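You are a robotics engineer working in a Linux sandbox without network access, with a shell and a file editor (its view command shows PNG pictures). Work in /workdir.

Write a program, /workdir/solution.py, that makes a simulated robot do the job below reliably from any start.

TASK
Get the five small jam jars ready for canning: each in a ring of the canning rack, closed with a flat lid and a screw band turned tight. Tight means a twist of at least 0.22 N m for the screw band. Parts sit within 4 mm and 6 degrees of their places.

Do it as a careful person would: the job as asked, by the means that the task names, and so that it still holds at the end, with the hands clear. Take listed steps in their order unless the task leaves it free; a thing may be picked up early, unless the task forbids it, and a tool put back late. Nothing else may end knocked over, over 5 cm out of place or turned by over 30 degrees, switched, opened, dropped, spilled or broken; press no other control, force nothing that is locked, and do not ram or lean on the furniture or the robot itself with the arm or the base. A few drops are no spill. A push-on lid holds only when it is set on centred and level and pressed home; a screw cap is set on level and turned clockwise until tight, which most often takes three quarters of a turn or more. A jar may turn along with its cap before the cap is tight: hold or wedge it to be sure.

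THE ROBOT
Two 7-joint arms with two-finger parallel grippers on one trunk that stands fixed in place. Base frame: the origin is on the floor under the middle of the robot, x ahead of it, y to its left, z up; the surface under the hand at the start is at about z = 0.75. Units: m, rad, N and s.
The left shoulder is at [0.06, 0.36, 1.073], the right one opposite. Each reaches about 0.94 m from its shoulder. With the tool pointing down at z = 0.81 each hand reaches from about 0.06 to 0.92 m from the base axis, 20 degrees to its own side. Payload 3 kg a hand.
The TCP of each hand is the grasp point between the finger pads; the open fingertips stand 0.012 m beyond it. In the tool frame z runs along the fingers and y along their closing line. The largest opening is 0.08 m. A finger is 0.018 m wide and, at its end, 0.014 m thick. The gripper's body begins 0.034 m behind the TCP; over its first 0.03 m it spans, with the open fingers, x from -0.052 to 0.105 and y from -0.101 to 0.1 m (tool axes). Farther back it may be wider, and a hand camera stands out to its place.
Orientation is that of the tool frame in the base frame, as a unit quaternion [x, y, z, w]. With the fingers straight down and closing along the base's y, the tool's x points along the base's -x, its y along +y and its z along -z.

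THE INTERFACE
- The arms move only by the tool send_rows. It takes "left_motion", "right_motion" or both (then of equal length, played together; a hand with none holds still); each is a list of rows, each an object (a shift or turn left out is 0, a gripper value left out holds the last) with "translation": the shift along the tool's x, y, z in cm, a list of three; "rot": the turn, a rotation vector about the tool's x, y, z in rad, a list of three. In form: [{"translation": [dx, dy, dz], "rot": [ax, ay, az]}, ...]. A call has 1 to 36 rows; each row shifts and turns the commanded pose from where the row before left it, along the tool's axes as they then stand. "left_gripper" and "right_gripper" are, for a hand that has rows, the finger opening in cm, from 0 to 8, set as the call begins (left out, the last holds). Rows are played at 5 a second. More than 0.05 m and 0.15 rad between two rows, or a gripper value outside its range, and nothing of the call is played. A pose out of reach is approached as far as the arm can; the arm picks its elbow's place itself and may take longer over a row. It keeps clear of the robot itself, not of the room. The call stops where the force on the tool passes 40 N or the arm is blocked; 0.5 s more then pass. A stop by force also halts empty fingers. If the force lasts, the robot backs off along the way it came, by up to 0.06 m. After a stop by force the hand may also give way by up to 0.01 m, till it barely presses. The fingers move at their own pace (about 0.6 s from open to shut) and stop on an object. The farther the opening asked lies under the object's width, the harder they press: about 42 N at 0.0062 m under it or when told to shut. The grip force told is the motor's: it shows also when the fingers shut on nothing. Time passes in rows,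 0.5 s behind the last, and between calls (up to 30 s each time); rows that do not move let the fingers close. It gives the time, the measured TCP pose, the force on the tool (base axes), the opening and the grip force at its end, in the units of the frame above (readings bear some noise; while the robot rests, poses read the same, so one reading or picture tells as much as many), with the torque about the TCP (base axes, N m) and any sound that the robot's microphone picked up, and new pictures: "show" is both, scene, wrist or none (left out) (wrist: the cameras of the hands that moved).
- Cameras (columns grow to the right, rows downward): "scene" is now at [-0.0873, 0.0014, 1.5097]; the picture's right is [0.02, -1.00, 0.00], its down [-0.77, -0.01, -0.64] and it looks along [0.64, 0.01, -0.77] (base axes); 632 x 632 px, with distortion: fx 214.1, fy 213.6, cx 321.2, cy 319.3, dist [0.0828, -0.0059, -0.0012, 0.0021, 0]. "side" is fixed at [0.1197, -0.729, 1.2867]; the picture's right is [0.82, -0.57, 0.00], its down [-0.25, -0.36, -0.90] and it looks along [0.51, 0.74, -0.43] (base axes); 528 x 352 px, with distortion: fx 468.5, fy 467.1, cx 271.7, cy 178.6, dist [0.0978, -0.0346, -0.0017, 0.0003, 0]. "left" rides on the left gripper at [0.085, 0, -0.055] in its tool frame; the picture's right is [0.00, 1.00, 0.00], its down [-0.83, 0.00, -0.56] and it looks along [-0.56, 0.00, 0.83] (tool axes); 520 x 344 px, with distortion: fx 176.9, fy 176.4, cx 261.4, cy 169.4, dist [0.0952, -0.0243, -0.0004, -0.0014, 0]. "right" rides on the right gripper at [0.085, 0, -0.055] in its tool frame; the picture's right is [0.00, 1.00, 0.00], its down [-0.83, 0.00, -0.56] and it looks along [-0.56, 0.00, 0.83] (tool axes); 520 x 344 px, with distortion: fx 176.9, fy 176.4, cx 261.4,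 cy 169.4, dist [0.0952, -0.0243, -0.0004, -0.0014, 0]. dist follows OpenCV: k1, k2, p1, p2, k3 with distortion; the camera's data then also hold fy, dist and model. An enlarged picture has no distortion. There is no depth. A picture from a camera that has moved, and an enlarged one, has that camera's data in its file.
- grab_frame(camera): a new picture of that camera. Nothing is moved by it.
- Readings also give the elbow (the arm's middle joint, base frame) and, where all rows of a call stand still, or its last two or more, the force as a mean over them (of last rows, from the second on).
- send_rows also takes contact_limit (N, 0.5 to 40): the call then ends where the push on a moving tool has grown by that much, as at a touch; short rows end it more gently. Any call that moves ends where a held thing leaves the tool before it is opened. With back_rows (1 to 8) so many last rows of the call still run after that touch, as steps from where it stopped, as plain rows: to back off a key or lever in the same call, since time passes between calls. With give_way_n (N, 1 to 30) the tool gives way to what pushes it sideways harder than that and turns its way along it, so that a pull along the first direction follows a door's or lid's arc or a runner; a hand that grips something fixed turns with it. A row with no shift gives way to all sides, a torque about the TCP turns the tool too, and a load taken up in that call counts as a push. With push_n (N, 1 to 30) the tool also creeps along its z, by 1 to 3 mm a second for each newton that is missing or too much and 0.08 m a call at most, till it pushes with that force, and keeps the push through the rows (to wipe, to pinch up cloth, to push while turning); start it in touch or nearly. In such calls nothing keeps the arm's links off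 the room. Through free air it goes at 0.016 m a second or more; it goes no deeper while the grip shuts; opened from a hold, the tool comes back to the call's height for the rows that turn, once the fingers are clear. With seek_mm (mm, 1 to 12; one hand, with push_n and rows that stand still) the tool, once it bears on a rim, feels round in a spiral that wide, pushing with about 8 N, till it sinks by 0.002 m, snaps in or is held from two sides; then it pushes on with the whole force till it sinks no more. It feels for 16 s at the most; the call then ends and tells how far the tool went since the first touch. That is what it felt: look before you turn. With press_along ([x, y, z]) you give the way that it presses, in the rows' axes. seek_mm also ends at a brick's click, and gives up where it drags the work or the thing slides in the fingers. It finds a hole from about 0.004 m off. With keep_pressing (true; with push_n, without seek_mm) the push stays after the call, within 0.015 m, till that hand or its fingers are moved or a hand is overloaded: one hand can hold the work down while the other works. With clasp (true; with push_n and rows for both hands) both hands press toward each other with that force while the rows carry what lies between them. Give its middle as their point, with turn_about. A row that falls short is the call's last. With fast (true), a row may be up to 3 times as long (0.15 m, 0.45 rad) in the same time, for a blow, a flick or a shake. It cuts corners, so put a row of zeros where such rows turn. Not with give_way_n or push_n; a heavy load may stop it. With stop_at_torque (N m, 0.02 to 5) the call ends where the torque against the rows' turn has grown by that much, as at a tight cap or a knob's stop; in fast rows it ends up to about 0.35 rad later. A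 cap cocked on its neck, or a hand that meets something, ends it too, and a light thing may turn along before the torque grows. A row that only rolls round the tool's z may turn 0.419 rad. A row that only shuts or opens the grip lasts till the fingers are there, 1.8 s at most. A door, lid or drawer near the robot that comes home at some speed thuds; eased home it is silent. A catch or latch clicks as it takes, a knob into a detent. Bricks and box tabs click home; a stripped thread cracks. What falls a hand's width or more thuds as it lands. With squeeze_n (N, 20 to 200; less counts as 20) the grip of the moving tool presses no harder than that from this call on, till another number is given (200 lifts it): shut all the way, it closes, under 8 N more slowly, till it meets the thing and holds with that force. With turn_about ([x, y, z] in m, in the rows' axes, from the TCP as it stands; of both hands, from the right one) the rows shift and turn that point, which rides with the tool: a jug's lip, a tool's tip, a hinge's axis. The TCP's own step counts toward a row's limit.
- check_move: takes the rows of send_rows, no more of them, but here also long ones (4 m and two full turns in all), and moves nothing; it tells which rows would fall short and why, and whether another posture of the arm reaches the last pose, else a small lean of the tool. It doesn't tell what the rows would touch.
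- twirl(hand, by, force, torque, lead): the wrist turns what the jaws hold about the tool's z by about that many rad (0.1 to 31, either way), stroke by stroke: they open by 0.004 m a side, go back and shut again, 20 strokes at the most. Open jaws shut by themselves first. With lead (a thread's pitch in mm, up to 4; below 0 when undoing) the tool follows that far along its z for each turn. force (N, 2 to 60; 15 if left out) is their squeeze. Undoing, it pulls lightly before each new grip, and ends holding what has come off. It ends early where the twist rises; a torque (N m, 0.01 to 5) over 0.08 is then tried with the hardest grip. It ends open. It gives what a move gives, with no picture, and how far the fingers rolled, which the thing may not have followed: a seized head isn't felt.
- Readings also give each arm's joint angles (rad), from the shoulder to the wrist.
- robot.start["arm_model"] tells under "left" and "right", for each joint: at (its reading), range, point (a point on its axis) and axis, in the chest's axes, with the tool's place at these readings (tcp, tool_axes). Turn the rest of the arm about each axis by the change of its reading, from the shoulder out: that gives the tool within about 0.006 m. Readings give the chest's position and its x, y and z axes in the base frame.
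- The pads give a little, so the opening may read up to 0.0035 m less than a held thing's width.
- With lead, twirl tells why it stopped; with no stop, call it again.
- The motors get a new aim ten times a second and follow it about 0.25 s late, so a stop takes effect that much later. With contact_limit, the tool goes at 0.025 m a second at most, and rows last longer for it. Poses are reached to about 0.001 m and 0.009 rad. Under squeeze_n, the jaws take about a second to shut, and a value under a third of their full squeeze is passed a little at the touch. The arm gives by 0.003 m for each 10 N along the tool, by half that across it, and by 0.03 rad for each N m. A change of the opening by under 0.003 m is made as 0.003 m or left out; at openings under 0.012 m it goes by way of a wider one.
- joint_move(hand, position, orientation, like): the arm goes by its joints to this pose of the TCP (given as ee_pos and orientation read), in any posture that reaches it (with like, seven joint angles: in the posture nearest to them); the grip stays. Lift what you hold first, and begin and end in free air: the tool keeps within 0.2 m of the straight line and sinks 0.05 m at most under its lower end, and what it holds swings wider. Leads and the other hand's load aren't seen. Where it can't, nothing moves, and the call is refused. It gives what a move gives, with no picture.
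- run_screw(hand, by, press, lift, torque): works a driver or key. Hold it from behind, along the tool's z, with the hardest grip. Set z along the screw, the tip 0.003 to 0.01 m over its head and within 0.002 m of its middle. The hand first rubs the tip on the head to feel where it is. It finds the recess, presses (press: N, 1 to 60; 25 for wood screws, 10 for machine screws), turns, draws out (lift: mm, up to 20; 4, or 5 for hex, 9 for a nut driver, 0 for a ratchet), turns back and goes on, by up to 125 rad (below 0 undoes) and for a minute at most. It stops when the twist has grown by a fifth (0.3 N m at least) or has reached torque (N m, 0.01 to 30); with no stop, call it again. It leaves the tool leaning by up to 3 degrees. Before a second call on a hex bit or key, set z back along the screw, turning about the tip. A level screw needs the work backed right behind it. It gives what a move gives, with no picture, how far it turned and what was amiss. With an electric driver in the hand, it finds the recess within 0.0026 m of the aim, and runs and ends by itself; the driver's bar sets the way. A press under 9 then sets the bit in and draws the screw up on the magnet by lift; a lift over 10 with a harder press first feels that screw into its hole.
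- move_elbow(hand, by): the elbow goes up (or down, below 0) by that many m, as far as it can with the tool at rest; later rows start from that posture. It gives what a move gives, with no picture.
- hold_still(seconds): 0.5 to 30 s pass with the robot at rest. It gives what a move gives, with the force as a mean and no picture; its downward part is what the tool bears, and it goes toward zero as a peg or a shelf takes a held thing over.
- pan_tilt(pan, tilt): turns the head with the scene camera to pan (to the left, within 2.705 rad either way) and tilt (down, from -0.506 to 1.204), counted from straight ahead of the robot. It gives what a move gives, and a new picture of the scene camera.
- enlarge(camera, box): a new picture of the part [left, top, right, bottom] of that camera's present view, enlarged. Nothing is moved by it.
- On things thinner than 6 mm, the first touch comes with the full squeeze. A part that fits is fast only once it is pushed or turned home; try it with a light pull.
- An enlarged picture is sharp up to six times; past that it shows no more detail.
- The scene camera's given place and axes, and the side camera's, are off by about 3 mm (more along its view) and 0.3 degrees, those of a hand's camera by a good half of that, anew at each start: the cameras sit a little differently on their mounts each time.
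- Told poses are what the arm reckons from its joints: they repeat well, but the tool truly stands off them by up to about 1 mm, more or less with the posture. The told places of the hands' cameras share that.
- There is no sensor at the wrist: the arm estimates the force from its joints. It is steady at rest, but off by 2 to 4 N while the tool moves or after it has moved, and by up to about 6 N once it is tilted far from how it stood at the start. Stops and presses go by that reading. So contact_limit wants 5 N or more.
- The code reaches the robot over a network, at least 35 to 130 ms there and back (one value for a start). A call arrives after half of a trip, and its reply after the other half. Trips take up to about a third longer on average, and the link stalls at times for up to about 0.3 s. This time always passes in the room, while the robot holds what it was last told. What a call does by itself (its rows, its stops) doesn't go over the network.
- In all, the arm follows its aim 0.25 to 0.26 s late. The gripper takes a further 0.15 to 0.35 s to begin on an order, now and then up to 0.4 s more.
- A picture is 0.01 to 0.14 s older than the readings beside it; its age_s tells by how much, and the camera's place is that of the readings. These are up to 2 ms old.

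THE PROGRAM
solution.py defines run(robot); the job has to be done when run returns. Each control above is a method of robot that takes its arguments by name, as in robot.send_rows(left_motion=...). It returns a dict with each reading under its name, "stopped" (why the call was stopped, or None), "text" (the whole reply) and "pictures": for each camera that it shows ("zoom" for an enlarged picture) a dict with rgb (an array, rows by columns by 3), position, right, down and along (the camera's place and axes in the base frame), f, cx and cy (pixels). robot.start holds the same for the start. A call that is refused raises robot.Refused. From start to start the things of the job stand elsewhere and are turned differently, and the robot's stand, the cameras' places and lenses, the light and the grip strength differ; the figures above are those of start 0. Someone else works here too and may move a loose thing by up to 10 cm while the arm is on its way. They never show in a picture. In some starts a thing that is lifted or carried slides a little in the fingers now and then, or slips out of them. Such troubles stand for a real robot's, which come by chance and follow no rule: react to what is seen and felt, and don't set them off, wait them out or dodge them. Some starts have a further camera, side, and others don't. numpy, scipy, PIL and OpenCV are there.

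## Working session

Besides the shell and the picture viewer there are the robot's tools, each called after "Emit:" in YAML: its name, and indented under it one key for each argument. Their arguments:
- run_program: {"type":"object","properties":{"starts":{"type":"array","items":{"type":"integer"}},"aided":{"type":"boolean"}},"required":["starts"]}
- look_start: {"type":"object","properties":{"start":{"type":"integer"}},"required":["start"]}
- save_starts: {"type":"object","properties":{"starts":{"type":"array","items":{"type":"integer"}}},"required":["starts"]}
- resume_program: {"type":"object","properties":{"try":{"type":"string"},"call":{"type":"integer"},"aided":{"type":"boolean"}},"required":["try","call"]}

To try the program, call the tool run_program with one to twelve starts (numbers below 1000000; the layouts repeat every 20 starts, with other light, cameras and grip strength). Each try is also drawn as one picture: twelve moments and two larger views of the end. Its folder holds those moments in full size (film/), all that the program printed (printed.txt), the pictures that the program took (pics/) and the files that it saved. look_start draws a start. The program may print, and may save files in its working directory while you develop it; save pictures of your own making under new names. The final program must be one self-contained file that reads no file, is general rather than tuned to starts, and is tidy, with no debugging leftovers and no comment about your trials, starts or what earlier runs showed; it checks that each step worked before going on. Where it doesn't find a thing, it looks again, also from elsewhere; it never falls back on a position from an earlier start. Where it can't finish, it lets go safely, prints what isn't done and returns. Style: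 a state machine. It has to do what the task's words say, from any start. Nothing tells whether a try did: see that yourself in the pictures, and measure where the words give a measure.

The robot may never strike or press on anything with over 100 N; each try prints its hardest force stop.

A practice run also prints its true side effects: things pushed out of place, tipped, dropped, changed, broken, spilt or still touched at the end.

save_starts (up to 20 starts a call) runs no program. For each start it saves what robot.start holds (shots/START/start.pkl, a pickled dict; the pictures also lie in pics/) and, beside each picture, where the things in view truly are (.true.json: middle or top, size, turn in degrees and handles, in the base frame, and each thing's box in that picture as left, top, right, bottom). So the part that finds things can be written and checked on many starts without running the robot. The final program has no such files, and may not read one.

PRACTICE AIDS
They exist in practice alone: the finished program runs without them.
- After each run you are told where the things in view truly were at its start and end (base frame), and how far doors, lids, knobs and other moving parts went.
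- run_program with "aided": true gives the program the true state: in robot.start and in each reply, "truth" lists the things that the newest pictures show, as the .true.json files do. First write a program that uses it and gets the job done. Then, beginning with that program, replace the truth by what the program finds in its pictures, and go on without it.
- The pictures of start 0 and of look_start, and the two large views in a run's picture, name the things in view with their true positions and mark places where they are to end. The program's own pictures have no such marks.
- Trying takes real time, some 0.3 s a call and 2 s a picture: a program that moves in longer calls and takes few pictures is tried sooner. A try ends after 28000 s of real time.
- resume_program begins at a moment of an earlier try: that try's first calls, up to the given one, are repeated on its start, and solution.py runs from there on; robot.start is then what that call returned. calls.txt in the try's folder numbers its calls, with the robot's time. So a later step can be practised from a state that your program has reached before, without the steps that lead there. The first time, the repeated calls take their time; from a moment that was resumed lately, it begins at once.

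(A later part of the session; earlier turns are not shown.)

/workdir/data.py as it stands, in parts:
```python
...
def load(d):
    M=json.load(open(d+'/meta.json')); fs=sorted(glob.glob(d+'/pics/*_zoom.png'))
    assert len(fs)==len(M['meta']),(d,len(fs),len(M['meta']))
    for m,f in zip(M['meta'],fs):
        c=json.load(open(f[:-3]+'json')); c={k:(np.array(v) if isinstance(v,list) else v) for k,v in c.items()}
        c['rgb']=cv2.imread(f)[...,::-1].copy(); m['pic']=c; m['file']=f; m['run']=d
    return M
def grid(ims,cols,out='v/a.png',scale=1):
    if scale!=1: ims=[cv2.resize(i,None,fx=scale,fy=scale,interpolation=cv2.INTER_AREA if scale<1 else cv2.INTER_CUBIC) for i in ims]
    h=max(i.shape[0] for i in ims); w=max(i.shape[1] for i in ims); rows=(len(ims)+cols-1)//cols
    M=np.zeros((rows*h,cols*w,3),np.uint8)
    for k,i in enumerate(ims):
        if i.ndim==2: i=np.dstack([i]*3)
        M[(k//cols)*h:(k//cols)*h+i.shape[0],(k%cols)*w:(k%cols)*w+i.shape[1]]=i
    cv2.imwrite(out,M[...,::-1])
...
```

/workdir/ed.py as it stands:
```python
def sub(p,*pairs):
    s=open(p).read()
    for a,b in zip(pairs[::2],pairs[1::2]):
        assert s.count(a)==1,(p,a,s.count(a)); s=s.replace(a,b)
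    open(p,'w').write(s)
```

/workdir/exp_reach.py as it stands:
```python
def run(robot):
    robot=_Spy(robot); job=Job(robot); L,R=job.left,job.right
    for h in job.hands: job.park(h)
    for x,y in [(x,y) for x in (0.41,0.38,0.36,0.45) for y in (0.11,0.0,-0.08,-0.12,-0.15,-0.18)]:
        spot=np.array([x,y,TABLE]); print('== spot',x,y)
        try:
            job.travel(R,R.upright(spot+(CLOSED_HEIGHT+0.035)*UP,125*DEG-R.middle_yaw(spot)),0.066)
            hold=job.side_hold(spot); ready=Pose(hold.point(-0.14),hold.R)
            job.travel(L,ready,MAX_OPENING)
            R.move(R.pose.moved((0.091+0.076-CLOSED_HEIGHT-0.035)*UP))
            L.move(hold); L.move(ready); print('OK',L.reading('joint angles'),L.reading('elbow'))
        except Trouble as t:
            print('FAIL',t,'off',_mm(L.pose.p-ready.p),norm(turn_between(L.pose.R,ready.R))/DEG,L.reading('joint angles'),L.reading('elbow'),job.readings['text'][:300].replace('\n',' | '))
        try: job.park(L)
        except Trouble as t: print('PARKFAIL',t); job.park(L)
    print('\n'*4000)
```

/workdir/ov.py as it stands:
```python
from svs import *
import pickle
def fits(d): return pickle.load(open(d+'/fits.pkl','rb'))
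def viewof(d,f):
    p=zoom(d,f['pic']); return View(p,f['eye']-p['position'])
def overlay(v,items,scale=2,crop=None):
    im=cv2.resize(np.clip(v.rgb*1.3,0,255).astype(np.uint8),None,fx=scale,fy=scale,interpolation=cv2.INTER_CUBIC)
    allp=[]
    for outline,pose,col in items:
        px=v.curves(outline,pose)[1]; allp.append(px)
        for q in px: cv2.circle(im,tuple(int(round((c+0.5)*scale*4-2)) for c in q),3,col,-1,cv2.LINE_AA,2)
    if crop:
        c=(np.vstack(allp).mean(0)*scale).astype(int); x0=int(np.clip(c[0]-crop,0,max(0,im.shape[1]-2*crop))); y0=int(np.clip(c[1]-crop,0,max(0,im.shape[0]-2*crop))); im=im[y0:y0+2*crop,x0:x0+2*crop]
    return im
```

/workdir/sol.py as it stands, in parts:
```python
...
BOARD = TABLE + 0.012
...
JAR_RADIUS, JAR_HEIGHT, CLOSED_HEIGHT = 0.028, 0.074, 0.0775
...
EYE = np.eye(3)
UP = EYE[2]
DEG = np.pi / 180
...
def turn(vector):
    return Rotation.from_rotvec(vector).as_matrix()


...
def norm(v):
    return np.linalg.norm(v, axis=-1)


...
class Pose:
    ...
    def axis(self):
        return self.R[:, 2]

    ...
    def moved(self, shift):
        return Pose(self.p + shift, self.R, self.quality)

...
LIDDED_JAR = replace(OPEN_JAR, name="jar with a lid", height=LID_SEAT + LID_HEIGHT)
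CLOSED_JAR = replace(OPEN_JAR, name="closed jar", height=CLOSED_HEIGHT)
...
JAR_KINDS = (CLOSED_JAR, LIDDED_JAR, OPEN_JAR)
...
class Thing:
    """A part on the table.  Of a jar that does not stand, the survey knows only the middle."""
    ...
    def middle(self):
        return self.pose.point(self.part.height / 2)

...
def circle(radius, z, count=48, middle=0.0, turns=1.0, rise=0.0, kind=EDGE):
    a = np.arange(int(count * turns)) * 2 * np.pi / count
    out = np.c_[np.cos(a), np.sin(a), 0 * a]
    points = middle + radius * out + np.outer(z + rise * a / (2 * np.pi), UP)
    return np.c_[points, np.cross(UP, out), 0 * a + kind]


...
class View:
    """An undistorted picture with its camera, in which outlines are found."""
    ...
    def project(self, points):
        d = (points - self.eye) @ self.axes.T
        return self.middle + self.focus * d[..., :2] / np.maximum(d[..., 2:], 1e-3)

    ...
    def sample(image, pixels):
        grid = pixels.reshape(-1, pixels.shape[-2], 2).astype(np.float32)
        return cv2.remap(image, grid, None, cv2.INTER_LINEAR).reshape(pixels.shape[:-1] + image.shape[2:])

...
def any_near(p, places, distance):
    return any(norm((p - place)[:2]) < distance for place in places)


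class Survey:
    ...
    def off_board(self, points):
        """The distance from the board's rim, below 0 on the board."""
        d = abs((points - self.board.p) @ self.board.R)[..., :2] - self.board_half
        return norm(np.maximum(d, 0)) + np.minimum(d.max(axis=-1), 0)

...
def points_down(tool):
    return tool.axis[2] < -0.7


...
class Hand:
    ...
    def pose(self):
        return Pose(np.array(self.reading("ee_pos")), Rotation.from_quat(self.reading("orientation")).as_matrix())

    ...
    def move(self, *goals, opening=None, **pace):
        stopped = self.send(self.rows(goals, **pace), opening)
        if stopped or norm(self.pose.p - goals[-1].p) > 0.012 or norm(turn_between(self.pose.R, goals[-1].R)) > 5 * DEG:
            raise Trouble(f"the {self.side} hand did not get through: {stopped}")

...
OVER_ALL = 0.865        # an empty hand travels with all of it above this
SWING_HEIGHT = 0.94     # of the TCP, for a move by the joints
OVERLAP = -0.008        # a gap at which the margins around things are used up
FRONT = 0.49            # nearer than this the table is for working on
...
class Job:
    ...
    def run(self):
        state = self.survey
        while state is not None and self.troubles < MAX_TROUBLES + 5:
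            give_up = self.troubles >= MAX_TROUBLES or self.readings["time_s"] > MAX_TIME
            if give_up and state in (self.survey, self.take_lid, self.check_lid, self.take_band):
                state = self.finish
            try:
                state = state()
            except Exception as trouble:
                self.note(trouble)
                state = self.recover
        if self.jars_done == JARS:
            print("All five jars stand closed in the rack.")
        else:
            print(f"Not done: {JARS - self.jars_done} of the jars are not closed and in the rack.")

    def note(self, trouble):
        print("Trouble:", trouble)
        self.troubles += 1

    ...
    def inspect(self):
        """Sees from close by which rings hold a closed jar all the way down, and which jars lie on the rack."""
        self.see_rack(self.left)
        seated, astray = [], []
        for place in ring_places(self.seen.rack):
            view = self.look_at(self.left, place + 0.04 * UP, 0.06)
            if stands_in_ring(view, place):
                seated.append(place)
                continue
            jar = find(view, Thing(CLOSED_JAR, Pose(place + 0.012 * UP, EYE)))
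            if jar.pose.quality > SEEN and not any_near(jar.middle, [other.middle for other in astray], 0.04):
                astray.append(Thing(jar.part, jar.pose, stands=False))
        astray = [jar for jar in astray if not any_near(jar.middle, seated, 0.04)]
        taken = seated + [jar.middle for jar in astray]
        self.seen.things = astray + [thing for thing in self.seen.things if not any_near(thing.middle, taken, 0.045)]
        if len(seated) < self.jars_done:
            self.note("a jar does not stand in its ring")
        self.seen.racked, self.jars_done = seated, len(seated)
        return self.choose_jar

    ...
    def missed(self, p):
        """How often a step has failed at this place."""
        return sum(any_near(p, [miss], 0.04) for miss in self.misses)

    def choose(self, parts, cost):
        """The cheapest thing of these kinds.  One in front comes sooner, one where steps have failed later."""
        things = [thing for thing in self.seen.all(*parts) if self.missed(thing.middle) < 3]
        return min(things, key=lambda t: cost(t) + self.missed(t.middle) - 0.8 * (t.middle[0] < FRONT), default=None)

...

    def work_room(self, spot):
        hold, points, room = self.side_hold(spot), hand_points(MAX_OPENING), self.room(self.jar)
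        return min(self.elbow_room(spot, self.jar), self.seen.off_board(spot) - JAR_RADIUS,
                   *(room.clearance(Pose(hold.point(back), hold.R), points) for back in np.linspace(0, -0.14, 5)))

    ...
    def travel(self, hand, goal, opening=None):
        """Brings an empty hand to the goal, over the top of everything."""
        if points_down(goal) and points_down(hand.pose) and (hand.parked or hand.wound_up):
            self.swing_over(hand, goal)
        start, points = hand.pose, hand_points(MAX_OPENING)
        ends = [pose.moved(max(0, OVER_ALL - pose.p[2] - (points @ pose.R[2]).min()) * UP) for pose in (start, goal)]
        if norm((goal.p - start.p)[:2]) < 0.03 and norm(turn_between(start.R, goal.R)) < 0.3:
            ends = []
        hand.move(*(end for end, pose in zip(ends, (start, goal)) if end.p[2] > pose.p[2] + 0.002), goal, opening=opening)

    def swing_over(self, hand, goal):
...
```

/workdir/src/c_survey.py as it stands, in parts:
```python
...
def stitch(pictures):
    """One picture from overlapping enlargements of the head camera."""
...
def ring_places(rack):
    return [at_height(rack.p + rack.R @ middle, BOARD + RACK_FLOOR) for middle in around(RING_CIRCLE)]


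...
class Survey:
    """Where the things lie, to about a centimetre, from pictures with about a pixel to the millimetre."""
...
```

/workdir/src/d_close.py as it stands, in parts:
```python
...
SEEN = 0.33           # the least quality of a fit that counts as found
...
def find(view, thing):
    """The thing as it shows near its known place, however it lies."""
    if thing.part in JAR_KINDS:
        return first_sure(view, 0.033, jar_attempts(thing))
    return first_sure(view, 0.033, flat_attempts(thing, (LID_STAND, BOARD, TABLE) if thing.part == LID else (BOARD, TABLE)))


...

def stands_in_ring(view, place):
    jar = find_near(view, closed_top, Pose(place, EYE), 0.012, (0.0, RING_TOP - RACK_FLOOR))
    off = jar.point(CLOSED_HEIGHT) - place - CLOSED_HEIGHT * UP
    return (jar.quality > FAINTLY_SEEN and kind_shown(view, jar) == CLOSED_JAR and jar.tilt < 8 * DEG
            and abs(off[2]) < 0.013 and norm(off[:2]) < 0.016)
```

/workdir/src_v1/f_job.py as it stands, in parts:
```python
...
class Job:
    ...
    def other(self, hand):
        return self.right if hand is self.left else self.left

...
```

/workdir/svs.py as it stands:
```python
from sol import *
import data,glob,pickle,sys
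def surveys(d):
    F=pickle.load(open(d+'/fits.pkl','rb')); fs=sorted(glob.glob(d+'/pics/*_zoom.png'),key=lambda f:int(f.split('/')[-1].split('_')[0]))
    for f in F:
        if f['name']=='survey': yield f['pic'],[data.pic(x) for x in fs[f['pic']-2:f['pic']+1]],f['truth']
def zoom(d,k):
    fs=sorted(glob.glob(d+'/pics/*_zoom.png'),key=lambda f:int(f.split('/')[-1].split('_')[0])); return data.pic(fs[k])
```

```bash
cd /workdir && grep -E '^(== spot|OK|FAIL|PARK)' runs/025_start197/printed.txt | cut -c1-420 | paste - - | sed 's/== spot//'; grep -m1 -A8 'spot 0.38 -0.18' runs/025_start197/printed.txt | cut -c1-400; python3 - <<'E'
import pickle,glob
s=pickle.load(open(sorted(glob.glob('/workdir/shots/*/start.pkl'))[0],'rb'))
print([j['range'] for j in s['arm_model']['left']['joints']] if 'joints' in s['arm_model']['left'] else s['arm_model']['left'])
E
```

```text
 0.41 0.11	OK [0.627, 0.585, -0.846, 2.489, 1.428, 1.943, -2.986] [0.274, 0.281, 1.3069]
 0.41 0.0	OK [0.979, 0.581, -0.892, 2.545, 1.735, 1.897, -2.889] [0.234, 0.2161, 1.3091]
 0.41 -0.08	OK [0.307, 0.386, -0.031, 2.506, 1.742, 1.454, -2.894] [0.2472, 0.3028, 1.3348]
 0.41 -0.12	OK [0.119, 0.419, 0.255, 2.461, 1.782, 1.319, -2.896] [0.258, 0.316, 1.3289]
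 0.41 -0.15	OK [-0.03, 0.476, 0.473, 2.412, 1.789, 1.197, -2.906] [0.2712, 0.3289, 1.32]
 0.41 -0.18	OK [-0.22, 0.599, 0.733, 2.363, 1.782, 1.03, -2.941] [0.2951, 0.3559, 1.3001]
 0.38 0.11	OK [0.726, 0.586, -0.944, 2.573, 1.419, 1.969, -3.04] [0.265, 0.2672, 1.3091]
 0.38 0.0	OK [0.417, 0.347, -0.339, 2.62, 1.581, 1.595, -2.951] [0.237, 0.3122, 1.344]
 0.38 -0.08	OK [-0.576, 0.517, 0.845, 2.58, 1.599, 1.089, -2.962] [0.2641, 0.419, 1.321]
 0.38 -0.12	FAIL the left hand did not get through: None off [-32.9,274.7,101.6] 58.916410364223445 [-1.129, -1.216, 0.963, 3.033, 1.571, 1.801, -1.772] [0.002, 0.0781, 1.2268] time_s: 161.5 | left_ee_pos: [0.3593, 0.2936, 0.9818] | left_orientation: [0.32, 0.86, -0.293, 0.268] | left_contact_force: [-0.1, 2.9, -0.8] | left_torque: [-0.39, 0.03, -0.08] | left_gripper_width: 0.0801 | left_gripper_force: 0.0 | left_joint angles: [
 0.38 -0.15	FAIL the left hand did not get through: None off [-38.6,321.3,104.2] 65.20030400277194 [-1.253, -1.429, 1.012, 3.03, 1.566, 1.972, -1.7] [0.0301, 0.047, 1.1608] time_s: 170.8 | left_ee_pos: [0.3536, 0.3102, 0.9844] | left_orientation: [0.293, 0.887, -0.266, 0.239] | left_contact_force: [0.4, 3.0, 0.0] | left_torque: [-0.29, 0.07, 0.03] | left_gripper_width: 0.0801 | left_gripper_force: 0.0 | left_joint angles: [-1.25
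 0.38 -0.18	FAIL the left hand did not get through: None off [-41.,355.9,105.6] 68.96272433538134 [-1.272, -1.531, 1.025, 3.035, 1.573, 2.023, -1.632] [0.0351, 0.0392, 1.1289] time_s: 177.9 | left_ee_pos: [0.3512, 0.3148, 0.9858] | left_orientation: [0.272, 0.902, -0.249, 0.227] | left_contact_force: [-0.5, 2.9, -0.6] | left_torque: [-0.37, -0.08, 0.05] | left_gripper_width: 0.0801 | left_gripper_force: 0.1 | left_joint angles: 
 0.36 0.11	OK [1.761, -0.606, -2.133, 2.693, 0.899, 1.121, -2.768] [0.169, 0.559, 1.3079]
 0.36 0.0	OK [-0.12, 0.304, 0.183, 2.677, 1.511, 1.435, -2.974] [0.2318, 0.3659, 1.35]
 0.36 -0.08	FAIL the left hand did not get through: None off [-25.4,258.4,104.1] 59.53257050027915 [-1.361, -1.421, 1.025, 3.03, 1.566, 2.087, -1.848] [0.065, 0.0461, 1.163] time_s: 219.2 | left_ee_pos: [0.3468, 0.3173, 0.9843] | left_orientation: [0.318, 0.863, -0.292, 0.263] | left_contact_force: [-1.1, 2.8, -0.3] | left_torque: [-0.33, -0.01, 0.09] | left_gripper_width: 0.0801 | left_gripper_force: 0.0 | left_joint angles: [-
 0.36 -0.12	FAIL the left hand did not get through: None off [-27.9,310.1,104.3] 66.195855220063 [-1.382, -1.546, 1.028, 3.035, 1.557, 2.119, -1.756] [0.0709, 0.038, 1.1241] time_s: 228.6 | left_ee_pos: [0.3443, 0.329, 0.9845] | left_orientation: [0.287, 0.891, -0.26, 0.238] | left_contact_force: [0.5, 2.4, -0.2] | left_torque: [-0.26, 0.16, 0.04] | left_gripper_width: 0.0801 | left_gripper_force: 0.0 | left_joint angles: [-1.38
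 0.36 -0.15	FAIL the left hand did not get through: None off [-27.2,340.1,105.8] 69.17183056878166 [-1.45, -1.717, 1.061, 3.028, 1.606, 2.267, -1.7] [0.093, 0.0351, 1.067] time_s: 235.8 | left_ee_pos: [0.345, 0.329, 0.986] | left_orientation: [0.274, 0.902, -0.247, 0.223] | left_contact_force: [0.8, 2.1, -0.5] | left_torque: [-0.31, 0.05, -0.02] | left_gripper_width: 0.0801 | left_gripper_force: 0.0 | left_joint angles: [-1.45, 
 0.36 -0.18	FAIL the left hand did not get through: None off [-28.1,369.4,106.8] 71.56717723308054 [-1.415, -1.724, 1.049, 3.035, 1.593, 2.231, -1.641] [0.0808, 0.034, 1.0649] time_s: 242.6 | left_ee_pos: [0.3441, 0.3283, 0.987] | left_orientation: [0.258, 0.911, -0.238, 0.216] | left_contact_force: [-0.3, 2.1, -1.2] | left_torque: [-0.34, 0.06, 0.01] | left_gripper_width: 0.0801 | left_gripper_force: 0.0 | left_joint angles: [-
 0.45 0.11	OK [0.483, 0.578, -0.703, 2.374, 1.428, 1.888, -2.913] [0.284, 0.303, 1.303]
 0.45 0.0	OK [0.787, 0.567, -0.73, 2.426, 1.698, 1.824, -2.836] [0.255, 0.2421, 1.3059]
 0.45 -0.08	OK [0.944, 0.571, -0.691, 2.402, 1.887, 1.744, -2.78] [0.2342, 0.2088, 1.305]
 0.45 -0.12	OK [1.011, 0.572, -0.663, 2.377, 1.974, 1.689, -2.745] [0.223, 0.1959, 1.303]
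 0.45 -0.15	OK [0.792, 0.511, -0.382, 2.33, 1.948, 1.532, -2.763] [0.2369, 0.2239, 1.3111]
 0.45 -0.18	OK [0.597, 0.499, -0.124, 2.285, 1.939, 1.398, -2.784] [0.2499, 0.2429, 1.311]
== spot 0.38 -0.18
    #74 t175 r n3 gripper=6.6 p[380.1,-180.5,862.2] F[-0.1, 1.7, -0.1] w66.1 q-0.1,-1.7 
    #75 t178 l n20 gripper=8.0 p[351.2,314.8,985.8] F[-0.5, 2.9, -0.6] w80.1 q1.0,-1.6  left hand out of reach, approached as far as the arm can: row 8 (row 8: joint 4 at its end left hand out of reach, approached as far as the arm can=row 8 (row 8: joint 4 at its end (1 is at the shoulder); short by 0.026 m and 0.087 rad)
FAIL the left hand did not get through: None off [-41.,355.9,105.6] 68.96272433538134 [-1.272, -1.531, 1.025, 3.035, 1.573, 2.023, -1.632] [0.0351, 0.0392, 1.1289] time_s: 177.9 | left_ee_pos: [0.3512, 0.3148, 0.9858] | left_orientation: [0.272, 0.902, -0.249, 0.227] | left_contact_force: [-0.5, 2.9, -0.6] | left_torque: [-0.37, -0.08, 0.05] | left_gripper_width: 0.0801 | left_gripper_force: 0.1 |
    #76 t181 joint_move left p[320.4,580.,1000.3] q-0.1 
== spot 0.36 0.11
    #77 t184 r n10 gripper=6.6 p[360.3,110.,863.8] F[-1.6, 1.1, 0.3] w66.1 q0.1,-1.2 
    #78 t188 l n20 gripper=8.0 p[371.8,248.2,879.7] F[0.4, 4.4, -0.3] w80.1 q-2.1,-2.8 
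    #79 t189 r n3  p[360.7,110.,918.4] F[-1.9, 1.2, 1.5] w66.1 q0.1,-1.2 
{'at': [0.10908, 0.19408, 0.06789, 1.95459, -0.01623, 0.99397, 0.18466], 'range': [[-2.86234, 2.86234], [-1.72788, 1.72788], [-2.86234, 2.86234], [0.10472, 3.03687], [-2.86234, 2.86234], [-0.57596, 3.12414], [-3.64774, 2.07694]], 'point': [[0.06, 0.36, 0.0], [0.06, 0.36, 0.0], [0.1206, 0.3534, 0.3101], [0.2003, 0.339, 0.2942], [0.5611, 0.2731, 0.1537], [0.5611, 0.2731, 0.1537], [0.6475, 0.257, 0.0467]], 'axis': [[0.0, 0.0, -1.0], [0.1089, 0.9941, 0.0], [-0.1918, 0.021, -0.9812], [0.1747, 0.9845, -0.0131], [-0.8237, 0.1534, 0.5458], [0.1835, 0.983, 0.0005], [0.0005, -0.0006, 1.0]], 'slides': [False, False, False, False, False, False, False], 'tcp': [0.6475, 0.2571, -0.0533], 'tool_axes': [[-1.0, -0.0002, 0.0005], [-0.0002, 1.0, 0.0006], [-0.0005, 0.0006, -1.0]]}
```

```bash
cd /workdir && awk '{d=$2-p; p=$2; if ($4=="enlarge" && q=="enlarge") {if (r!="enlarge") printf "\n#%s ",$1} else printf "%s%.0f ", substr($4,1,1), d; r=q; q=$4}' runs/024_start186/calls.txt | tail -26 | cut -c1-200
python3 - <<'E'
from ov import *
import json
d='runs/024_start198'
fs=sorted(glob.glob(d+'/pics/*_zoom.png'),key=lambda f:int(f.split('/')[-1].split('_')[0]))
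rack=Pose(np.array([0.747,0.139,BOARD]),turn(-2*DEG*UP))
def share(v,p,rs,zs):
    pts=np.vstack([circle(r,z,16,p)[:,:3] for r in rs for z in zs])
    return np.mean(abs(v.sample(v.hue,v.project(pts)))>0.35)
n=0
for k,f in enumerate(fs):
    c=json.load(open(f[:-3]+'json'))
    if c['position'][2]>1.3 or c['position'][2]<0.95: continue
    v=View(data.pic(f))
    for i,p in enumerate(ring_places(rack)):
        px=v.project(p+0.06*UP)
        if norm(px-[260,172])<30 and v.focus>400:
            print(k,i,round(share(v,p,(0.012,0.024,0.036),(0.03,0.05,0.07)),2),round(share(v,p,(0.01,0.02),(0.02,0.04,0.06)),2),end=' | '); n+=1
            if n%6==0: print()
E
```

```text
j2 j2 p1 e0 
#5 j10 s1 e0 s21 s1 j3 e0 
#14 j8 s1 e0 s2 s3 s2 s1 s4 s2 s1 s1 s2 j3 j3 s1 e0 s7 e0 s3 e0 s3 e0 s2 s2 s2 s1 s3 e0 s2 s1 s1 s1 s1 s1 e0 s3 e0 s2 s2 s2 s1 s7 e0 s2 s1 s2 s8 s1 s1 s1 s3 s1 e0 s1 s2 s2 s8 s1 s1 s1 s3 s1 j2 s1 e0 s
#100 j6 s1 e0 s2 s3 s2 s1 s1 s3 s1 s1 s1 e0 s1 s2 s1 e0 s1 s2 s2 s6 s2 s2 s1 s2 s1 e0 s3 s1 s1 s1 s1 j3 s1 j3 e0 
#138 j7 s1 e0 s2 s3 s2 s1 s1 s3 s1 s1 s1 e0 s1 s2 s1 e0 s1 s2 s2 s6 s1 s1 s1 s2 s1 e0 s3 s1 s1 s1 s1 j3 s1 j3 e0 
#176 j8 s1 e0 s2 s3 s1 s2 s1 s1 s2 s1 s1 s1 e0 s2 s2 s1 e0 s1 s2 s2 s6 s1 s1 s1 s2 s1 e0 s3 s1 s1 s1 s1 j3 s1 j3 e0 
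#215 j8 s1 e0 s2 s3 s2 s1 s1 s2 s1 s1 s1 e0 s2 s2 s1 e0 s1 s2 s2 s7 s2 s2 s1 s2 s1 e0 s3 s1 s1 s1 s1 j3 s1 j3 e0 
#253 j7 s1 e0 s2 s3 s2 s1 s1 s2 s1 s1 s1 e0 s2 s2 s1 e0 s1 s2 s2 s5 s2 s2 s2 s2 s1 e0 s3 s1 s1 s1 s1 j3 s1 j3 e0 
#291 j7 s1 e0 s2 s3 s1 s2 s1 s1 s2 s1 s1 s1 e0 s1 s2 s1 e0 s1 s2 s2 s6 s1 s1 s1 s2 s1 e0 s3 s1 s1 s1 s1 j3 s1 j3 e0 
#330 j8 s1 e0 s1 s3 s1 s2 s1 s1 s3 s1 s1 s1 e0 s2 s2 s1 e0 s1 s2 s2 s6 s1 s2 s1 s2 s1 e0 s3 s1 s1 s1 s1 j3 s1 j3 e0 
#369 j6 s1 e0 s2 s3 s2 s1 s1 s2 s1 s1 s1 e0 s1 s2 s1 e0 s1 s2 s2 s6 s1 s1 s1 s2 s1 e0 s3 s1 s1 s1 s1 j3 s1 j3 e0 
#407 j7 s1 e0 s2 s3 s2 s1 s1 s3 s1 s1 s1 e0 s2 s2 s1 e0 s1 s2 s2 s6 s1 s1 s1 s2 s1 e0 s3 s1 s1 s1 s1 j3 s1 j3 e0 
#445 j7 s1 e0 s2 s3 s2 s1 s1 s2 s2 s1 s1 e0 s1 s2 s1 e0 s1 s2 s2 s6 s1 s1 s1 s2 s1 e0 s3 s1 s1 s1 s1 j3 s1 j3 e0 
#483 j8 s1 e0 s2 s3 s2 s1 s1 s3 s1 s1 s1 e0 s2 s2 s1 e0 s1 s2 s1 s2 s6 s2 s2 s1 s2 s1 e0 s3 s1 s1 s1 s1 j3 s1 j3 e0 
#522 j8 s1 e0 s2 s3 s2 s1 s1 s2 s1 s1 s1 e0 s2 s2 s1 e0 s1 s2 s2 s6 s1 s1 s1 s2 s1 e0 s3 s1 s1 s1 s1 j3 s1 j3 e0 
#560 j8 s1 e0 s2 s3 s1 s2 s1 s1 s2 s1 s1 s1 e0 s2 s2 s1 e0 s1 s2 s2 s6 s1 s1 s1 s2 s1 e0 s3 s1 s1 s1 s1 j3 s1 j3 e0 
#599 j8 s1 e0 s1 s3 s2 s1 s1 s2 s1 s1 s1 e0 s1 s2 s1 e0 s1 s2 s2 s6 s1 s1 s2 s2 s1 e0 s3 s1 s1 s2 s1 j3 s1 j3 e0 
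#637 j8 s1 e0 s2 s3 s2 s1 s1 s2 s1 s1 s1 e0 s2 s2 s1 e0 s1 s2 s2 s6 s1 s1 s1 s2 s1 e0 s3 s1 s1 s1 s1 j3 s1 j3 e0 
#675 j7 s1 e0 s2 s3 s2 s1 s1 s2 s1 s1 s1 e0 s2 s2 s1 e0 s1 s2 s2 s6 s1 s1 s1 s2 s1 e0 s3 s1 s1 s1 s1 j3 s1 j3 e0 
#713 j8 s1 e0 s2 s3 s2 s1 s1 s3 s1 s1 s1 e0 s1 s2 s1 e0 s1 s2 s2 s7 s2 s2 s1 s2 s1 e0 s3 s1 s1 s1 s1 j3 s1 j3 e0 
#751 j7 s1 e0 s2 s3 s2 s1 s1 s2 s1 s1 s1 e0 s2 s2 s1 e0 s1 s2 s2 s6 s2 s2 s1 s2 s1 e0 s3 s1 s1 s1 s1 j3 s1 j3 e0 
#789 j8 s1 e0 s2 s3 s2 s1 s1 s2 s1 s1 s1 s1 e0 s1 s2 s1 e0 s1 s2 s2 s6 s1 s1 s2 s2 s1 e0 s3 s1 s1 s1 s1 j3 s1 j3 e0 
#828 j8 s1 e0 s1 s3 s2 s1 s1 s3 s1 s1 s1 e0 s2 s2 s1 e0 s1 s2 s2 s3 s1 s1 s1 s1 s1 e0 s3 s1 s1 s1 s1 j3 s1 j3 e0 
#866 j8 s1 e0 s2 s3 s1 s2 s1 s1 s2 s1 s1 s1 e0 s2 s2 s1 e0 s1 s2 s2 s6 s2 s2 s1 s2 s1 e0 s3 s1 s1 s1 s1 j3 s1 j3 e0 
#905 j7 s1 e0 s2 s3 s2 s1 s1 s2 s1 s1 s1 e0 s1 s2 s1 e0 s1 s2 s2 s6 s1 s1 s1 s2 s1 e0 s3 s1 s1 s1 s1 j3 s1 j3 e0 
#943 j8 s1 e0 s2 s3 s2 s1 s1 s2 s1 s1 s1 e0 s2 s2 s1 e0 s1 s2 s2 s7 s2 s2 s1 s2 s1 e0 s3 s1 s1 s1 s1 j3 s1 j3 
4 0 0.0 0.0 | 5 1 0.0 0.0 | 6 2 0.0 0.0 | 7 3 0.0 0.0 | 8 4 0.0 0.0 | 14 1 0.0 0.0 | 
15 2 0.0 0.0 | 16 3 0.0 0.0 | 17 4 0.0 0.0 | 18 0 0.0 0.0 | 24 1 0.0 0.0 | 25 2 0.0 0.0 | 
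26 3 0.0 0.0 | 27 4 0.0 0.0 | 28 0 0.0 0.0 | 37 1 0.0 0.0 | 38 2 0.0 0.0 | 39 3 0.0 0.0 | 
40 4 0.0 0.0 | 41 0 0.0 0.0 | 47 0 0.0 0.0 | 48 1 0.0 0.0 | 49 2 0.0 0.0 | 50 3 0.0 0.0 | 
51 4 0.0 0.0 | 57 1 0.0 0.0 | 58 2 0.0 0.0 | 59 3 0.0 0.0 | 60 4 0.0 0.0 | 61 0 0.0 0.0 | 
67 0 0.0 0.0 | 68 1 0.0 0.0 | 69 2 0.0 0.0 | 70 3 0.0 0.0 | 71 4 0.0 0.0 | 94 1 0.3 0.32 | 
95 2 0.0 0.0 | 96 3 0.0 0.0 | 97 4 0.0 0.0 | 98 0 0.0 0.0 | 104 0 0.0 0.0 | 105 1 0.31 0.33 | 
106 2 0.0 0.0 | 107 3 0.0 0.0 | 108 4 0.0 0.0 | 114 1 0.31 0.31 | 115 2 0.0 0.0 | 116 3 0.0 0.0 | 
117 4 0.0 0.0 | 118 0 0.0 0.0 | 140 1 0.31 0.32 | 141 2 0.0 0.0 | 142 3 0.0 0.0 | 143 4 0.0 0.0 | 
144 0 0.33 0.36 | 150 1 0.31 0.31 | 151 2 0.0 0.0 | 152 3 0.0 0.0 | 153 4 0.0 0.0 | 154 0 0.28 0.35 | 
160 1 0.31 0.31 | 161 2 0.0 0.0 | 162 3 0.0 0.0 | 163 4 0.0 0.0 | 164 0 0.25 0.34 | 170 1 0.31 0.33 | 
171 2 0.0 0.0 | 172 3 0.0 0.0 | 173 4 0.0 0.0 | 174 0 0.28 0.35 | 180 1 0.29 0.3 | 181 2 0.0 0.0 | 
182 3 0.0 0.0 | 183 4 0.0 0.0 | 184 0 0.26 0.36 | 203 1 0.31 0.31 | 204 2 0.29 0.34 | 205 3 0.0 0.0 | 
206 4 0.0 0.0 | 207 0 0.26 0.34 | 214 0 0.27 0.34 | 215 1 0.3 0.31 | 216 2 0.31 0.35 | 217 3 0.0 0.0 | 
218 4 0.0 0.0 | 224 1 0.28 0.29 | 225 2 0.29 0.32 | 226 3 0.0 0.0 | 227 4 0.0 0.0 | 228 0 0.27 0.34 | 
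234 1 0.3 0.31 | 235 2 0.31 0.35 | 236 3 0.0 0.0 | 237 4 0.0 0.0 | 238 0 0.31 0.36 | 244 0 0.29 0.35 | 
245 1 0.31 0.31 | 246 2 0.3 0.35 | 247 3 0.0 0.0 | 248 4 0.0 0.0 | 254 1 0.31 0.31 | 255 2 0.31 0.35 | 
256 3 0.0 0.0 | 257 4 0.0 0.0 | 258 0 0.26 0.34 | 264 1 0.31 0.32 | 265 2 0.29 0.35 | 266 3 0.0 0.0 | 
267 4 0.0 0.0 | 268 0 0.28 0.36 | 274 1 0.31 0.32 | 275 2 0.3 0.35 | 276 3 0.0 0.0 | 277 4 0.0 0.0 | 
278 0 0.26 0.34 | 288 1 0.29 0.33 | 289 2 0.29 0.34 | 290 3 0.0 0.0 | 291 4 0.0 0.0 | 292 0 0.26 0.35 | 
```

```bash
cd /workdir && python3 - <<'E'
from ed import sub
sub('src/d_close.py',
'''def stands_in_ring(view, place):
''','''def coloured(view, middle, radius):
    """Whether jam or gold shows this near to the point, and not only the bare steel of the rack."""
    points = np.vstack([circle(radius * k / 3, z, 16, middle)[:, :3] for k in (1, 2, 3) for z in (-0.02, 0.0, 0.02)])
    return np.mean(abs(view.sample(view.hue, view.project(points))) > 0.35) > 0.06


def jar_on_rack(view, place):
    """The jar that leans or lies at this ring, or None."""
    if not coloured(view, place + 0.05 * UP, 0.036):
        return None
    jar = find(view, Thing(CLOSED_JAR, Pose(place + 0.012 * UP, EYE)))
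    shows = jar.pose.quality > SEEN and jar.part != LIDDED_JAR and coloured(view, jar.middle, 0.024)
    return Thing(jar.part, jar.pose, stands=False) if shows else None


def stands_in_ring(view, place):
''')
sub('src/f_job.py',
'''            jar = find(view, Thing(CLOSED_JAR, Pose(place + 0.012 * UP, EYE)))
            if jar.pose.quality > SEEN and not any_near(jar.middle, [other.middle for other in astray], 0.04):
                astray.append(Thing(jar.part, jar.pose, stands=False))
''','''            jar = jar_on_rack(view, place)
            if jar is not None and not any_near(jar.middle, [other.middle for other in astray], 0.04):
                astray.append(jar)
''',
'''                self.note(trouble)
                state = self.recover
''','''                self.note(trouble)
                if state == self.tighten:
                    self.misses.append(self.jar.middle)
                state = self.recover
''',
'''- 0.8 * (t.middle[0] < FRONT), default=None)''','''- 1.8 * (t.middle[0] < FRONT), default=None)''',
'''    def work_room(self, spot):
        hold,''','''    def work_room(self, spot):
        """The least gap that the hands have when they work at this spot.  It is below 0 where steps failed twice."""
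        hold,''',
'''self.seen.off_board(spot) - JAR_RADIUS,
''','''self.seen.off_board(spot) - JAR_RADIUS, 0.012 - 0.008 * self.missed(spot),
''',
'''            ends = []
        hand.move(*(end for end, pose in zip(ends, (start, goal)) if end.p[2] > pose.p[2] + 0.002), goal, opening=opening)
''','''            hand.move(goal, opening=opening)
            return
        via = []
        if points_down(start) != points_down(goal):
            way = hand.way(*ends)
            half = way[len(way) // 2]
            via = [half.moved(max(0, PAST_SHOULDER - half.p[0]) * EYE[0])]
        up, down = ([end] if end.p[2] > pose.p[2] + 0.002 else [] for end, pose in zip(ends, (start, goal)))
        hand.move(*up, *via, *down, goal, opening=opening)
''',
'''SWING_HEIGHT = 0.94 ''','''PAST_SHOULDER = 0.45    # a hand that turns level passes this far ahead, as the elbow bends no further
SWING_HEIGHT = 0.94 ''')
E
./build.sh "dev.py exp_reach.py"; grep -n "def travel" -A18 sol.py
```

```text
1317:    def travel(self, hand, goal, opening=None):
1318-        """Brings an empty hand to the goal, over the top of everything."""
1319-        if points_down(goal) and points_down(hand.pose) and (hand.parked or hand.wound_up):
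1320-            self.swing_over(hand, goal)
1321-        start, points = hand.pose, hand_points(MAX_OPENING)
1322-        ends = [pose.moved(max(0, OVER_ALL - pose.p[2] - (points @ pose.R[2]).min()) * UP) for pose in (start, goal)]
1323-        if norm((goal.p - start.p)[:2]) < 0.03 and norm(turn_between(start.R, goal.R)) < 0.3:
1324-            hand.move(goal, opening=opening)
1325-            return
1326-        via = []
1327-        if points_down(start) != points_down(goal):
1328-            way = hand.way(*ends)
1329-            half = way[len(way) // 2]
1330-            via = [half.moved(max(0, PAST_SHOULDER - half.p[0]) * EYE[0])]
1331-        up, down = ([end] if end.p[2] > pose.p[2] + 0.002 else [] for end, pose in zip(ends, (start, goal)))
1332-        hand.move(*up, *via, *down, goal, opening=opening)
1333-
1334-    def swing_over(self, hand, goal):
1335-        start, over = (hand.within_reach(pose.moved(max(0, SWING_HEIGHT - pose.p[2]) * UP)) for pose in (hand.pose, goal))
```

Emit:
run_program:
  starts: [197]
  aided: true

```text
start 197: the program ran to its end; ended at 431 s after 171 calls; force stops 0; side effects: none; picture: runs/026_start197/film.png
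truly, at the start (base frame, m): canning rack middle [0.747, -0.05, 0.774], turned -92.0 degrees; small jam jar middle [0.797, 0.115, 0.799], turned -151.0 degrees; flat lid middle [0.587, -0.136, 0.781], turned -92.0 degrees; small jam jar middle [0.792, 0.223, 0.799], turned -103.0 degrees; flat lid middle [0.584, -0.211, 0.781], turned -92.0 degrees; small jam jar middle [0.785, 0.332, 0.799], turned 116.0 degrees; flat lid middle [0.581, -0.286, 0.781], turned -92.0 degrees; small jam jar middle [0.676, 0.12, 0.799], turned 111.0 degrees; flat lid middle [0.578, -0.361, 0.781], turned -92.0 degrees; small jam jar middle [0.622, 0.3, 0.799], turned 132.0 degrees; flat lid middle [0.576, -0.436, 0.781], turned -92.0 degrees; screw band middle [0.815, -0.243, 0.769], turned -92.0 degrees; screw band middle [0.684, -0.503, 0.764], turned -83.0 degrees; screw band middle [0.806, -0.382, 0.769], turned 149.0 degrees; screw band middle [0.67, -0.241, 0.769], turned -178.0 degrees; screw band middle [0.653, -0.395, 0.769], turned -124.0 degrees
truly, at the end (base frame, m): canning rack middle [0.747, -0.05, 0.774], turned -92.0 degrees; small jam jar middle [0.797, 0.115, 0.799], turned -151.0 degrees; flat lid middle [0.587, -0.136, 0.781], turned -92.0 degrees; small jam jar middle [0.792, 0.223, 0.799], turned -103.0 degrees; flat lid middle [0.584, -0.211, 0.781], turned -92.0 degrees; small jam jar middle [0.785, 0.332, 0.799], turned 116.0 degrees; flat lid middle [0.581, -0.286, 0.781], turned -92.0 degrees; small jam jar middle [0.676, 0.12, 0.799], turned 111.0 degrees; flat lid middle [0.578, -0.361, 0.781], turned -92.0 degrees; small jam jar middle [0.622, 0.3, 0.799], turned 132.0 degrees; flat lid middle [0.576, -0.436, 0.781], turned -92.0 degrees; screw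 band middle [0.815, -0.243, 0.769], turned -92.0 degrees; screw band middle [0.684, -0.503, 0.764], turned -83.0 degrees; screw band middle [0.806, -0.382, 0.769], turned 149.0 degrees; screw band middle [0.67, -0.241, 0.769], turned -178.0 degrees; screw band middle [0.653, -0.395, 0.769], turned -124.0 degrees
```

```bash
cd /workdir && grep -E '^(== spot|OK|FAIL|PARK)' runs/026_start197/printed.txt | cut -c1-200 | paste - - | sed 's/== spot//'; grep -c 'out of reach' runs/026_start197/printed.txt; grep 'out of reach' runs/026_start197/printed.txt | cut -c1-300
```

```text
 0.41 0.11	OK [0.335, 0.454, -0.564, 2.498, 1.346, 1.77, -2.955] [0.264, 0.336, 1.3259]
 0.41 0.0	OK [0.579, 0.422, -0.51, 2.539, 1.616, 1.677, -2.908] [0.245, 0.287, 1.3318]
 0.41 -0.08	OK [0.705, 0.422, -0.421, 2.508, 1.815, 1.588, -2.868] [0.233, 0.2571, 1.3301]
 0.41 -0.12	OK [0.791, 0.438, -0.403, 2.477, 1.913, 1.555, -2.843] [0.226, 0.239, 1.327]
 0.41 -0.15	OK [0.822, 0.45, -0.367, 2.438, 1.974, 1.517, -2.826] [0.2233, 0.2291, 1.3239]
 0.41 -0.18	OK [0.845, 0.471, -0.325, 2.396, 2.035, 1.485, -2.817] [0.2211, 0.218, 1.319]
 0.38 0.11	OK [0.363, 0.422, -0.599, 2.574, 1.319, 1.761, -3.0] [0.2549, 0.3349, 1.3328]
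 0.38 0.0	OK [0.616, 0.382, -0.532, 2.625, 1.621, 1.665, -2.958] [0.2339, 0.2879, 1.3401]
 0.38 -0.08	OK [0.742, 0.379, -0.429, 2.59, 1.831, 1.58, -2.902] [0.221, 0.2588, 1.3391]
 0.38 -0.12	OK [0.798, 0.396, -0.382, 2.552, 1.932, 1.543, -2.88] [0.2159, 0.244, 1.335]
 0.38 -0.15	OK [0.827, 0.408, -0.339, 2.513, 1.993, 1.51, -2.868] [0.2141, 0.2339, 1.3318]
 0.38 -0.18	OK [0.857, 0.426, -0.3, 2.47, 2.054, 1.47, -2.847] [0.2109, 0.2231, 1.328]
 0.36 0.11	OK [0.36, 0.387, -0.604, 2.634, 1.3, 1.744, -3.025] [0.247, 0.34, 1.34]
 0.36 0.0	OK [0.63, 0.347, -0.538, 2.681, 1.618, 1.651, -2.974] [0.2259, 0.291, 1.3459]
 0.36 -0.08	OK [0.778, 0.347, -0.447, 2.646, 1.845, 1.573, -2.937] [0.211, 0.2608, 1.3451]
 0.36 -0.12	OK [0.843, 0.368, -0.4, 2.609, 1.96, 1.543, -2.908] [0.207, 0.243, 1.34]
 0.36 -0.15	OK [0.853, 0.38, -0.337, 2.564, 2.019, 1.503, -2.894] [0.205, 0.235, 1.337]
 0.36 -0.18	OK [0.887, 0.394, -0.295, 2.522, 2.087, 1.459, -2.882] [0.2011, 0.225, 1.3339]
 0.45 0.11	OK [0.281, 0.497, -0.501, 2.386, 1.368, 1.775, -2.897] [0.277, 0.3388, 1.3159]
 0.45 0.0	OK [0.534, 0.478, -0.478, 2.424, 1.621, 1.686, -2.848] [0.261, 0.2858, 1.32]
 0.45 -0.08	OK [0.686, 0.485, -0.435, 2.396, 1.806, 1.609, -2.81] [0.2471, 0.252, 1.318]
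 0.45 -0.12	OK [0.749, 0.497, -0.405, 2.363, 1.888, 1.564, -2.787] [0.2411, 0.2361, 1.3141]
 0.45 -0.15	OK [0.763, 0.504, -0.353, 2.33, 1.941, 1.518, -2.777] [0.239, 0.228, 1.312]
 0.45 -0.18	OK [0.798, 0.524, -0.325, 2.29, 1.997, 1.48, -2.763] [0.2361, 0.2169, 1.308]
0
```

```bash
cd /workdir && cat > cyc.sh <<'E'
#!/bin/sh
awk '{d=$2-p; p=$2; if ($4=="enlarge") k++; if ($4=="enlarge" && q=="enlarge") {if (r!="enlarge") printf "\n#%s pic%d ",$1,k-2} else if ($4=="enlarge") printf "[%d] ",k-1; else printf "%s%.0f ", substr($4,1,1), d; r=q; q=$4}' /workdir/runs/$1_start$2/calls.txt | sed -E 's/(s[0-9] )+/. /g' | cut -c1-220; echo
E
chmod +x cyc.sh; for s in 181 183 191; do echo $s; ./cyc.sh 024 $s; done
```

```text
181
j2 j2 p1 [0] 
#5 pic0 j9 . [3] . j2 . j5 [4] 
#25 pic4 j8 . [7] . [8] . [9] . [10] . [11] . [12] . [13] . [14] . [15] . [16] . [17] . h1 . h1 . h1 . j4 . [18] . j5 . [19] . [20] . [21] . [22] . j4 [23] 
#131 pic23 j6 . [26] . j3 j3 . [27] . [28] . [29] . [30] . [31] . [32] . [33] . [34] . [35] . h1 . h1 . h1 . j4 . [36] j3 . [37] . [38] . j3 [39] 
#245 pic39 j7 . [42] . j3 j3 . [43] . [44] . [45] . [46] . [47] . [48] . [49] . [50] . [51] . h1 . h1 . h1 . j1 . [52] . [53] . [54] . j3 [55] 
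#357 pic55 j6 . [58] . j3 j3 . [59] . [60] . [61] . [62] . [63] . [64] . [65] . [66] . [67] . h1 . h1 . h1 . j4 . [68] . [69] . [70] . j4 [71] 
#465 pic71 j6 . [74] . j2 j3 . [75] . [76] . [77] . [78] . [79] . [80] . [81] . [82] . [83] . j1 j4 [84] 
#549 pic84 j6 . [87] s23 j2 . j5 [88] 
#565 pic88 j7 . [91] s25 j4 . j4 [92] 
#581 pic92 j7 . [95] s10 j3 j4 . j1 [96] 
#605 pic96 j7 . [99] . [100] . [101] . h1 . h1 . h1 . j3 . [102] j4 . [103] . [104] . j3 [105] 
#664 pic105 

183
j2 j2 p1 [0] 
#5 pic0 j7 . [3] . j3 j3 . [4] . [5] . [6] . [7] . [8] . [9] . [10] . j3 [11] 
#51 pic11 j8 . [14] . [15] . [16] . [17] . [18] . [19] . [20] . h1 . h1 . h1 . h1 . h1 . h1 . h1 . j4 . [21] . j6 . [22] . [23] . [24] . [25] . j4 [26] 
#148 pic26 j6 . [29] . j3 j3 . [30] . [31] . [32] . [33] . [34] . [35] . [36] . [37] . [38] . h1 . h1 . h1 . j4 . [39] j3 . [40] . [41] . j3 [42] 
#259 pic42 j7 . [45] . j3 j3 . [46] . [47] . [48] . [49] . [50] . [51] . [52] . [53] . [54] . [55] . h1 . h1 . h1 . h1 . h1 . h1 . h1 . h1 . h1 . h1 . j4 . [56] j3 . [57] . [58] . j3 [59] 
#389 pic59 j5 . [62] . j2 j3 . [63] . [64] . [65] . [66] . [67] . [68] . [69] . [70] . [71] . [72] . h1 . h1 . h1 . j4 . [73] j3 . [74] . [75] . j3 [76] 
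#513 pic76 j6 . [79] . j2 j3 . [80] . [81] . [82] . [83] . [84] . [85] . [86] . [87] . [88] . h1 . h1 . h1 . j4 . [89] j3 . [90] . [91] . j3 [92] 
#626 pic92 

191
j3 j2 p1 [0] 
#5 pic0 j10 . [3] . j3 j3 . [4] . [5] . [6] . [7] . [8] . [9] . [10] . j3 [11] 
#51 pic11 j8 . [14] . [15] . [16] . [17] . [18] . [19] . h1 . h1 . h1 . h1 . h1 . h1 . h1 . h1 . h1 . h1 . h1 . h1 . h1 . j3 . [20] . [21] . j4 . [22] . [23] . [24] . j3 [25] 
#153 pic25 j7 . [28] . j2 j3 . [29] . [30] . [31] . [32] . [33] . [34] . [35] . [36] . h1 . h1 . h1 . h1 . h1 . j3 . [37] j3 . [38] . [39] . j3 [40] 
#262 pic40 j6 . [43] . j3 j3 . [44] . [45] . [46] . [47] . [48] . [49] . [50] . [51] . [52] . h1 . h1 . h1 . j4 . [53] j4 . [54] . [55] . j3 [56] 
#373 pic56 j6 . [59] . j3 j3 . [60] . [61] . [62] . [63] . [64] . [65] . [66] . [67] . [68] . h1 . h1 . h1 . h1 . j3 . [69] j3 . [70] . [71] . j3 [72] 
#484 pic72 j6 . [75] . j2 . j2 [76] 
#503 pic76 j5 . [79] s24 j4 . j2 [80] 
#524 pic80 j6 . [83] . [84] . [85] . [86] . [87] . [88] . [89] . [90] . [91] . [92] . h1 . h1 . h1 . j4 . [93] j4 . [94] . [95] . j3 [96] 
#635 pic96 
```

```bash
cd /workdir && python3 - <<'E'
from ov import *
d='runs/024_start181'
ims=[]
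for k in (84,88,92):
    st=stitch([zoom(d,k+i) for i in range(3)]); s=Survey(View(st))
    th=[t for t in s.things if t.part in JAR_KINDS]
    print(k,[(t.part.name,t.middle.round(3),t.stands) for t in th])
    px=s.view.project(th[0].middle).astype(int)
    c=np.clip(st['rgb'],0,255).astype(np.uint8)[max(0,px[1]-115):px[1]+115,px[0]-173:px[0]+173]
    v=View(zoom(d,k+3)); r=find(v,th[0]); print('  ',r.part.name,round(r.pose.quality,2),r.middle.round(4),r.pose.axis.round(2))
    ims+= [cv2.resize(c,(780,516)), overlay(v,[(closed_side if r.pose.lies else closed_top,r.pose,(0,255,0))],1.5)]
data.grid(ims,2)
E
```

```text
84 [('open jar', array([ 0.376, -0.076,  0.785]), False)]
   closed jar 0.43 [ 0.3619 -0.0841  0.779 ] [-0.81 -0.58 -0.01]
88 [('open jar', array([ 0.376, -0.076,  0.785]), False)]
   closed jar 0.39 [ 0.3646 -0.0812  0.776 ] [-0.81 -0.59 -0.01]
92 [('open jar', array([ 0.376, -0.076,  0.785]), False)]
   closed jar 0.47 [ 0.3644 -0.0876  0.7782] [-0.82 -0.57 -0.01]
```

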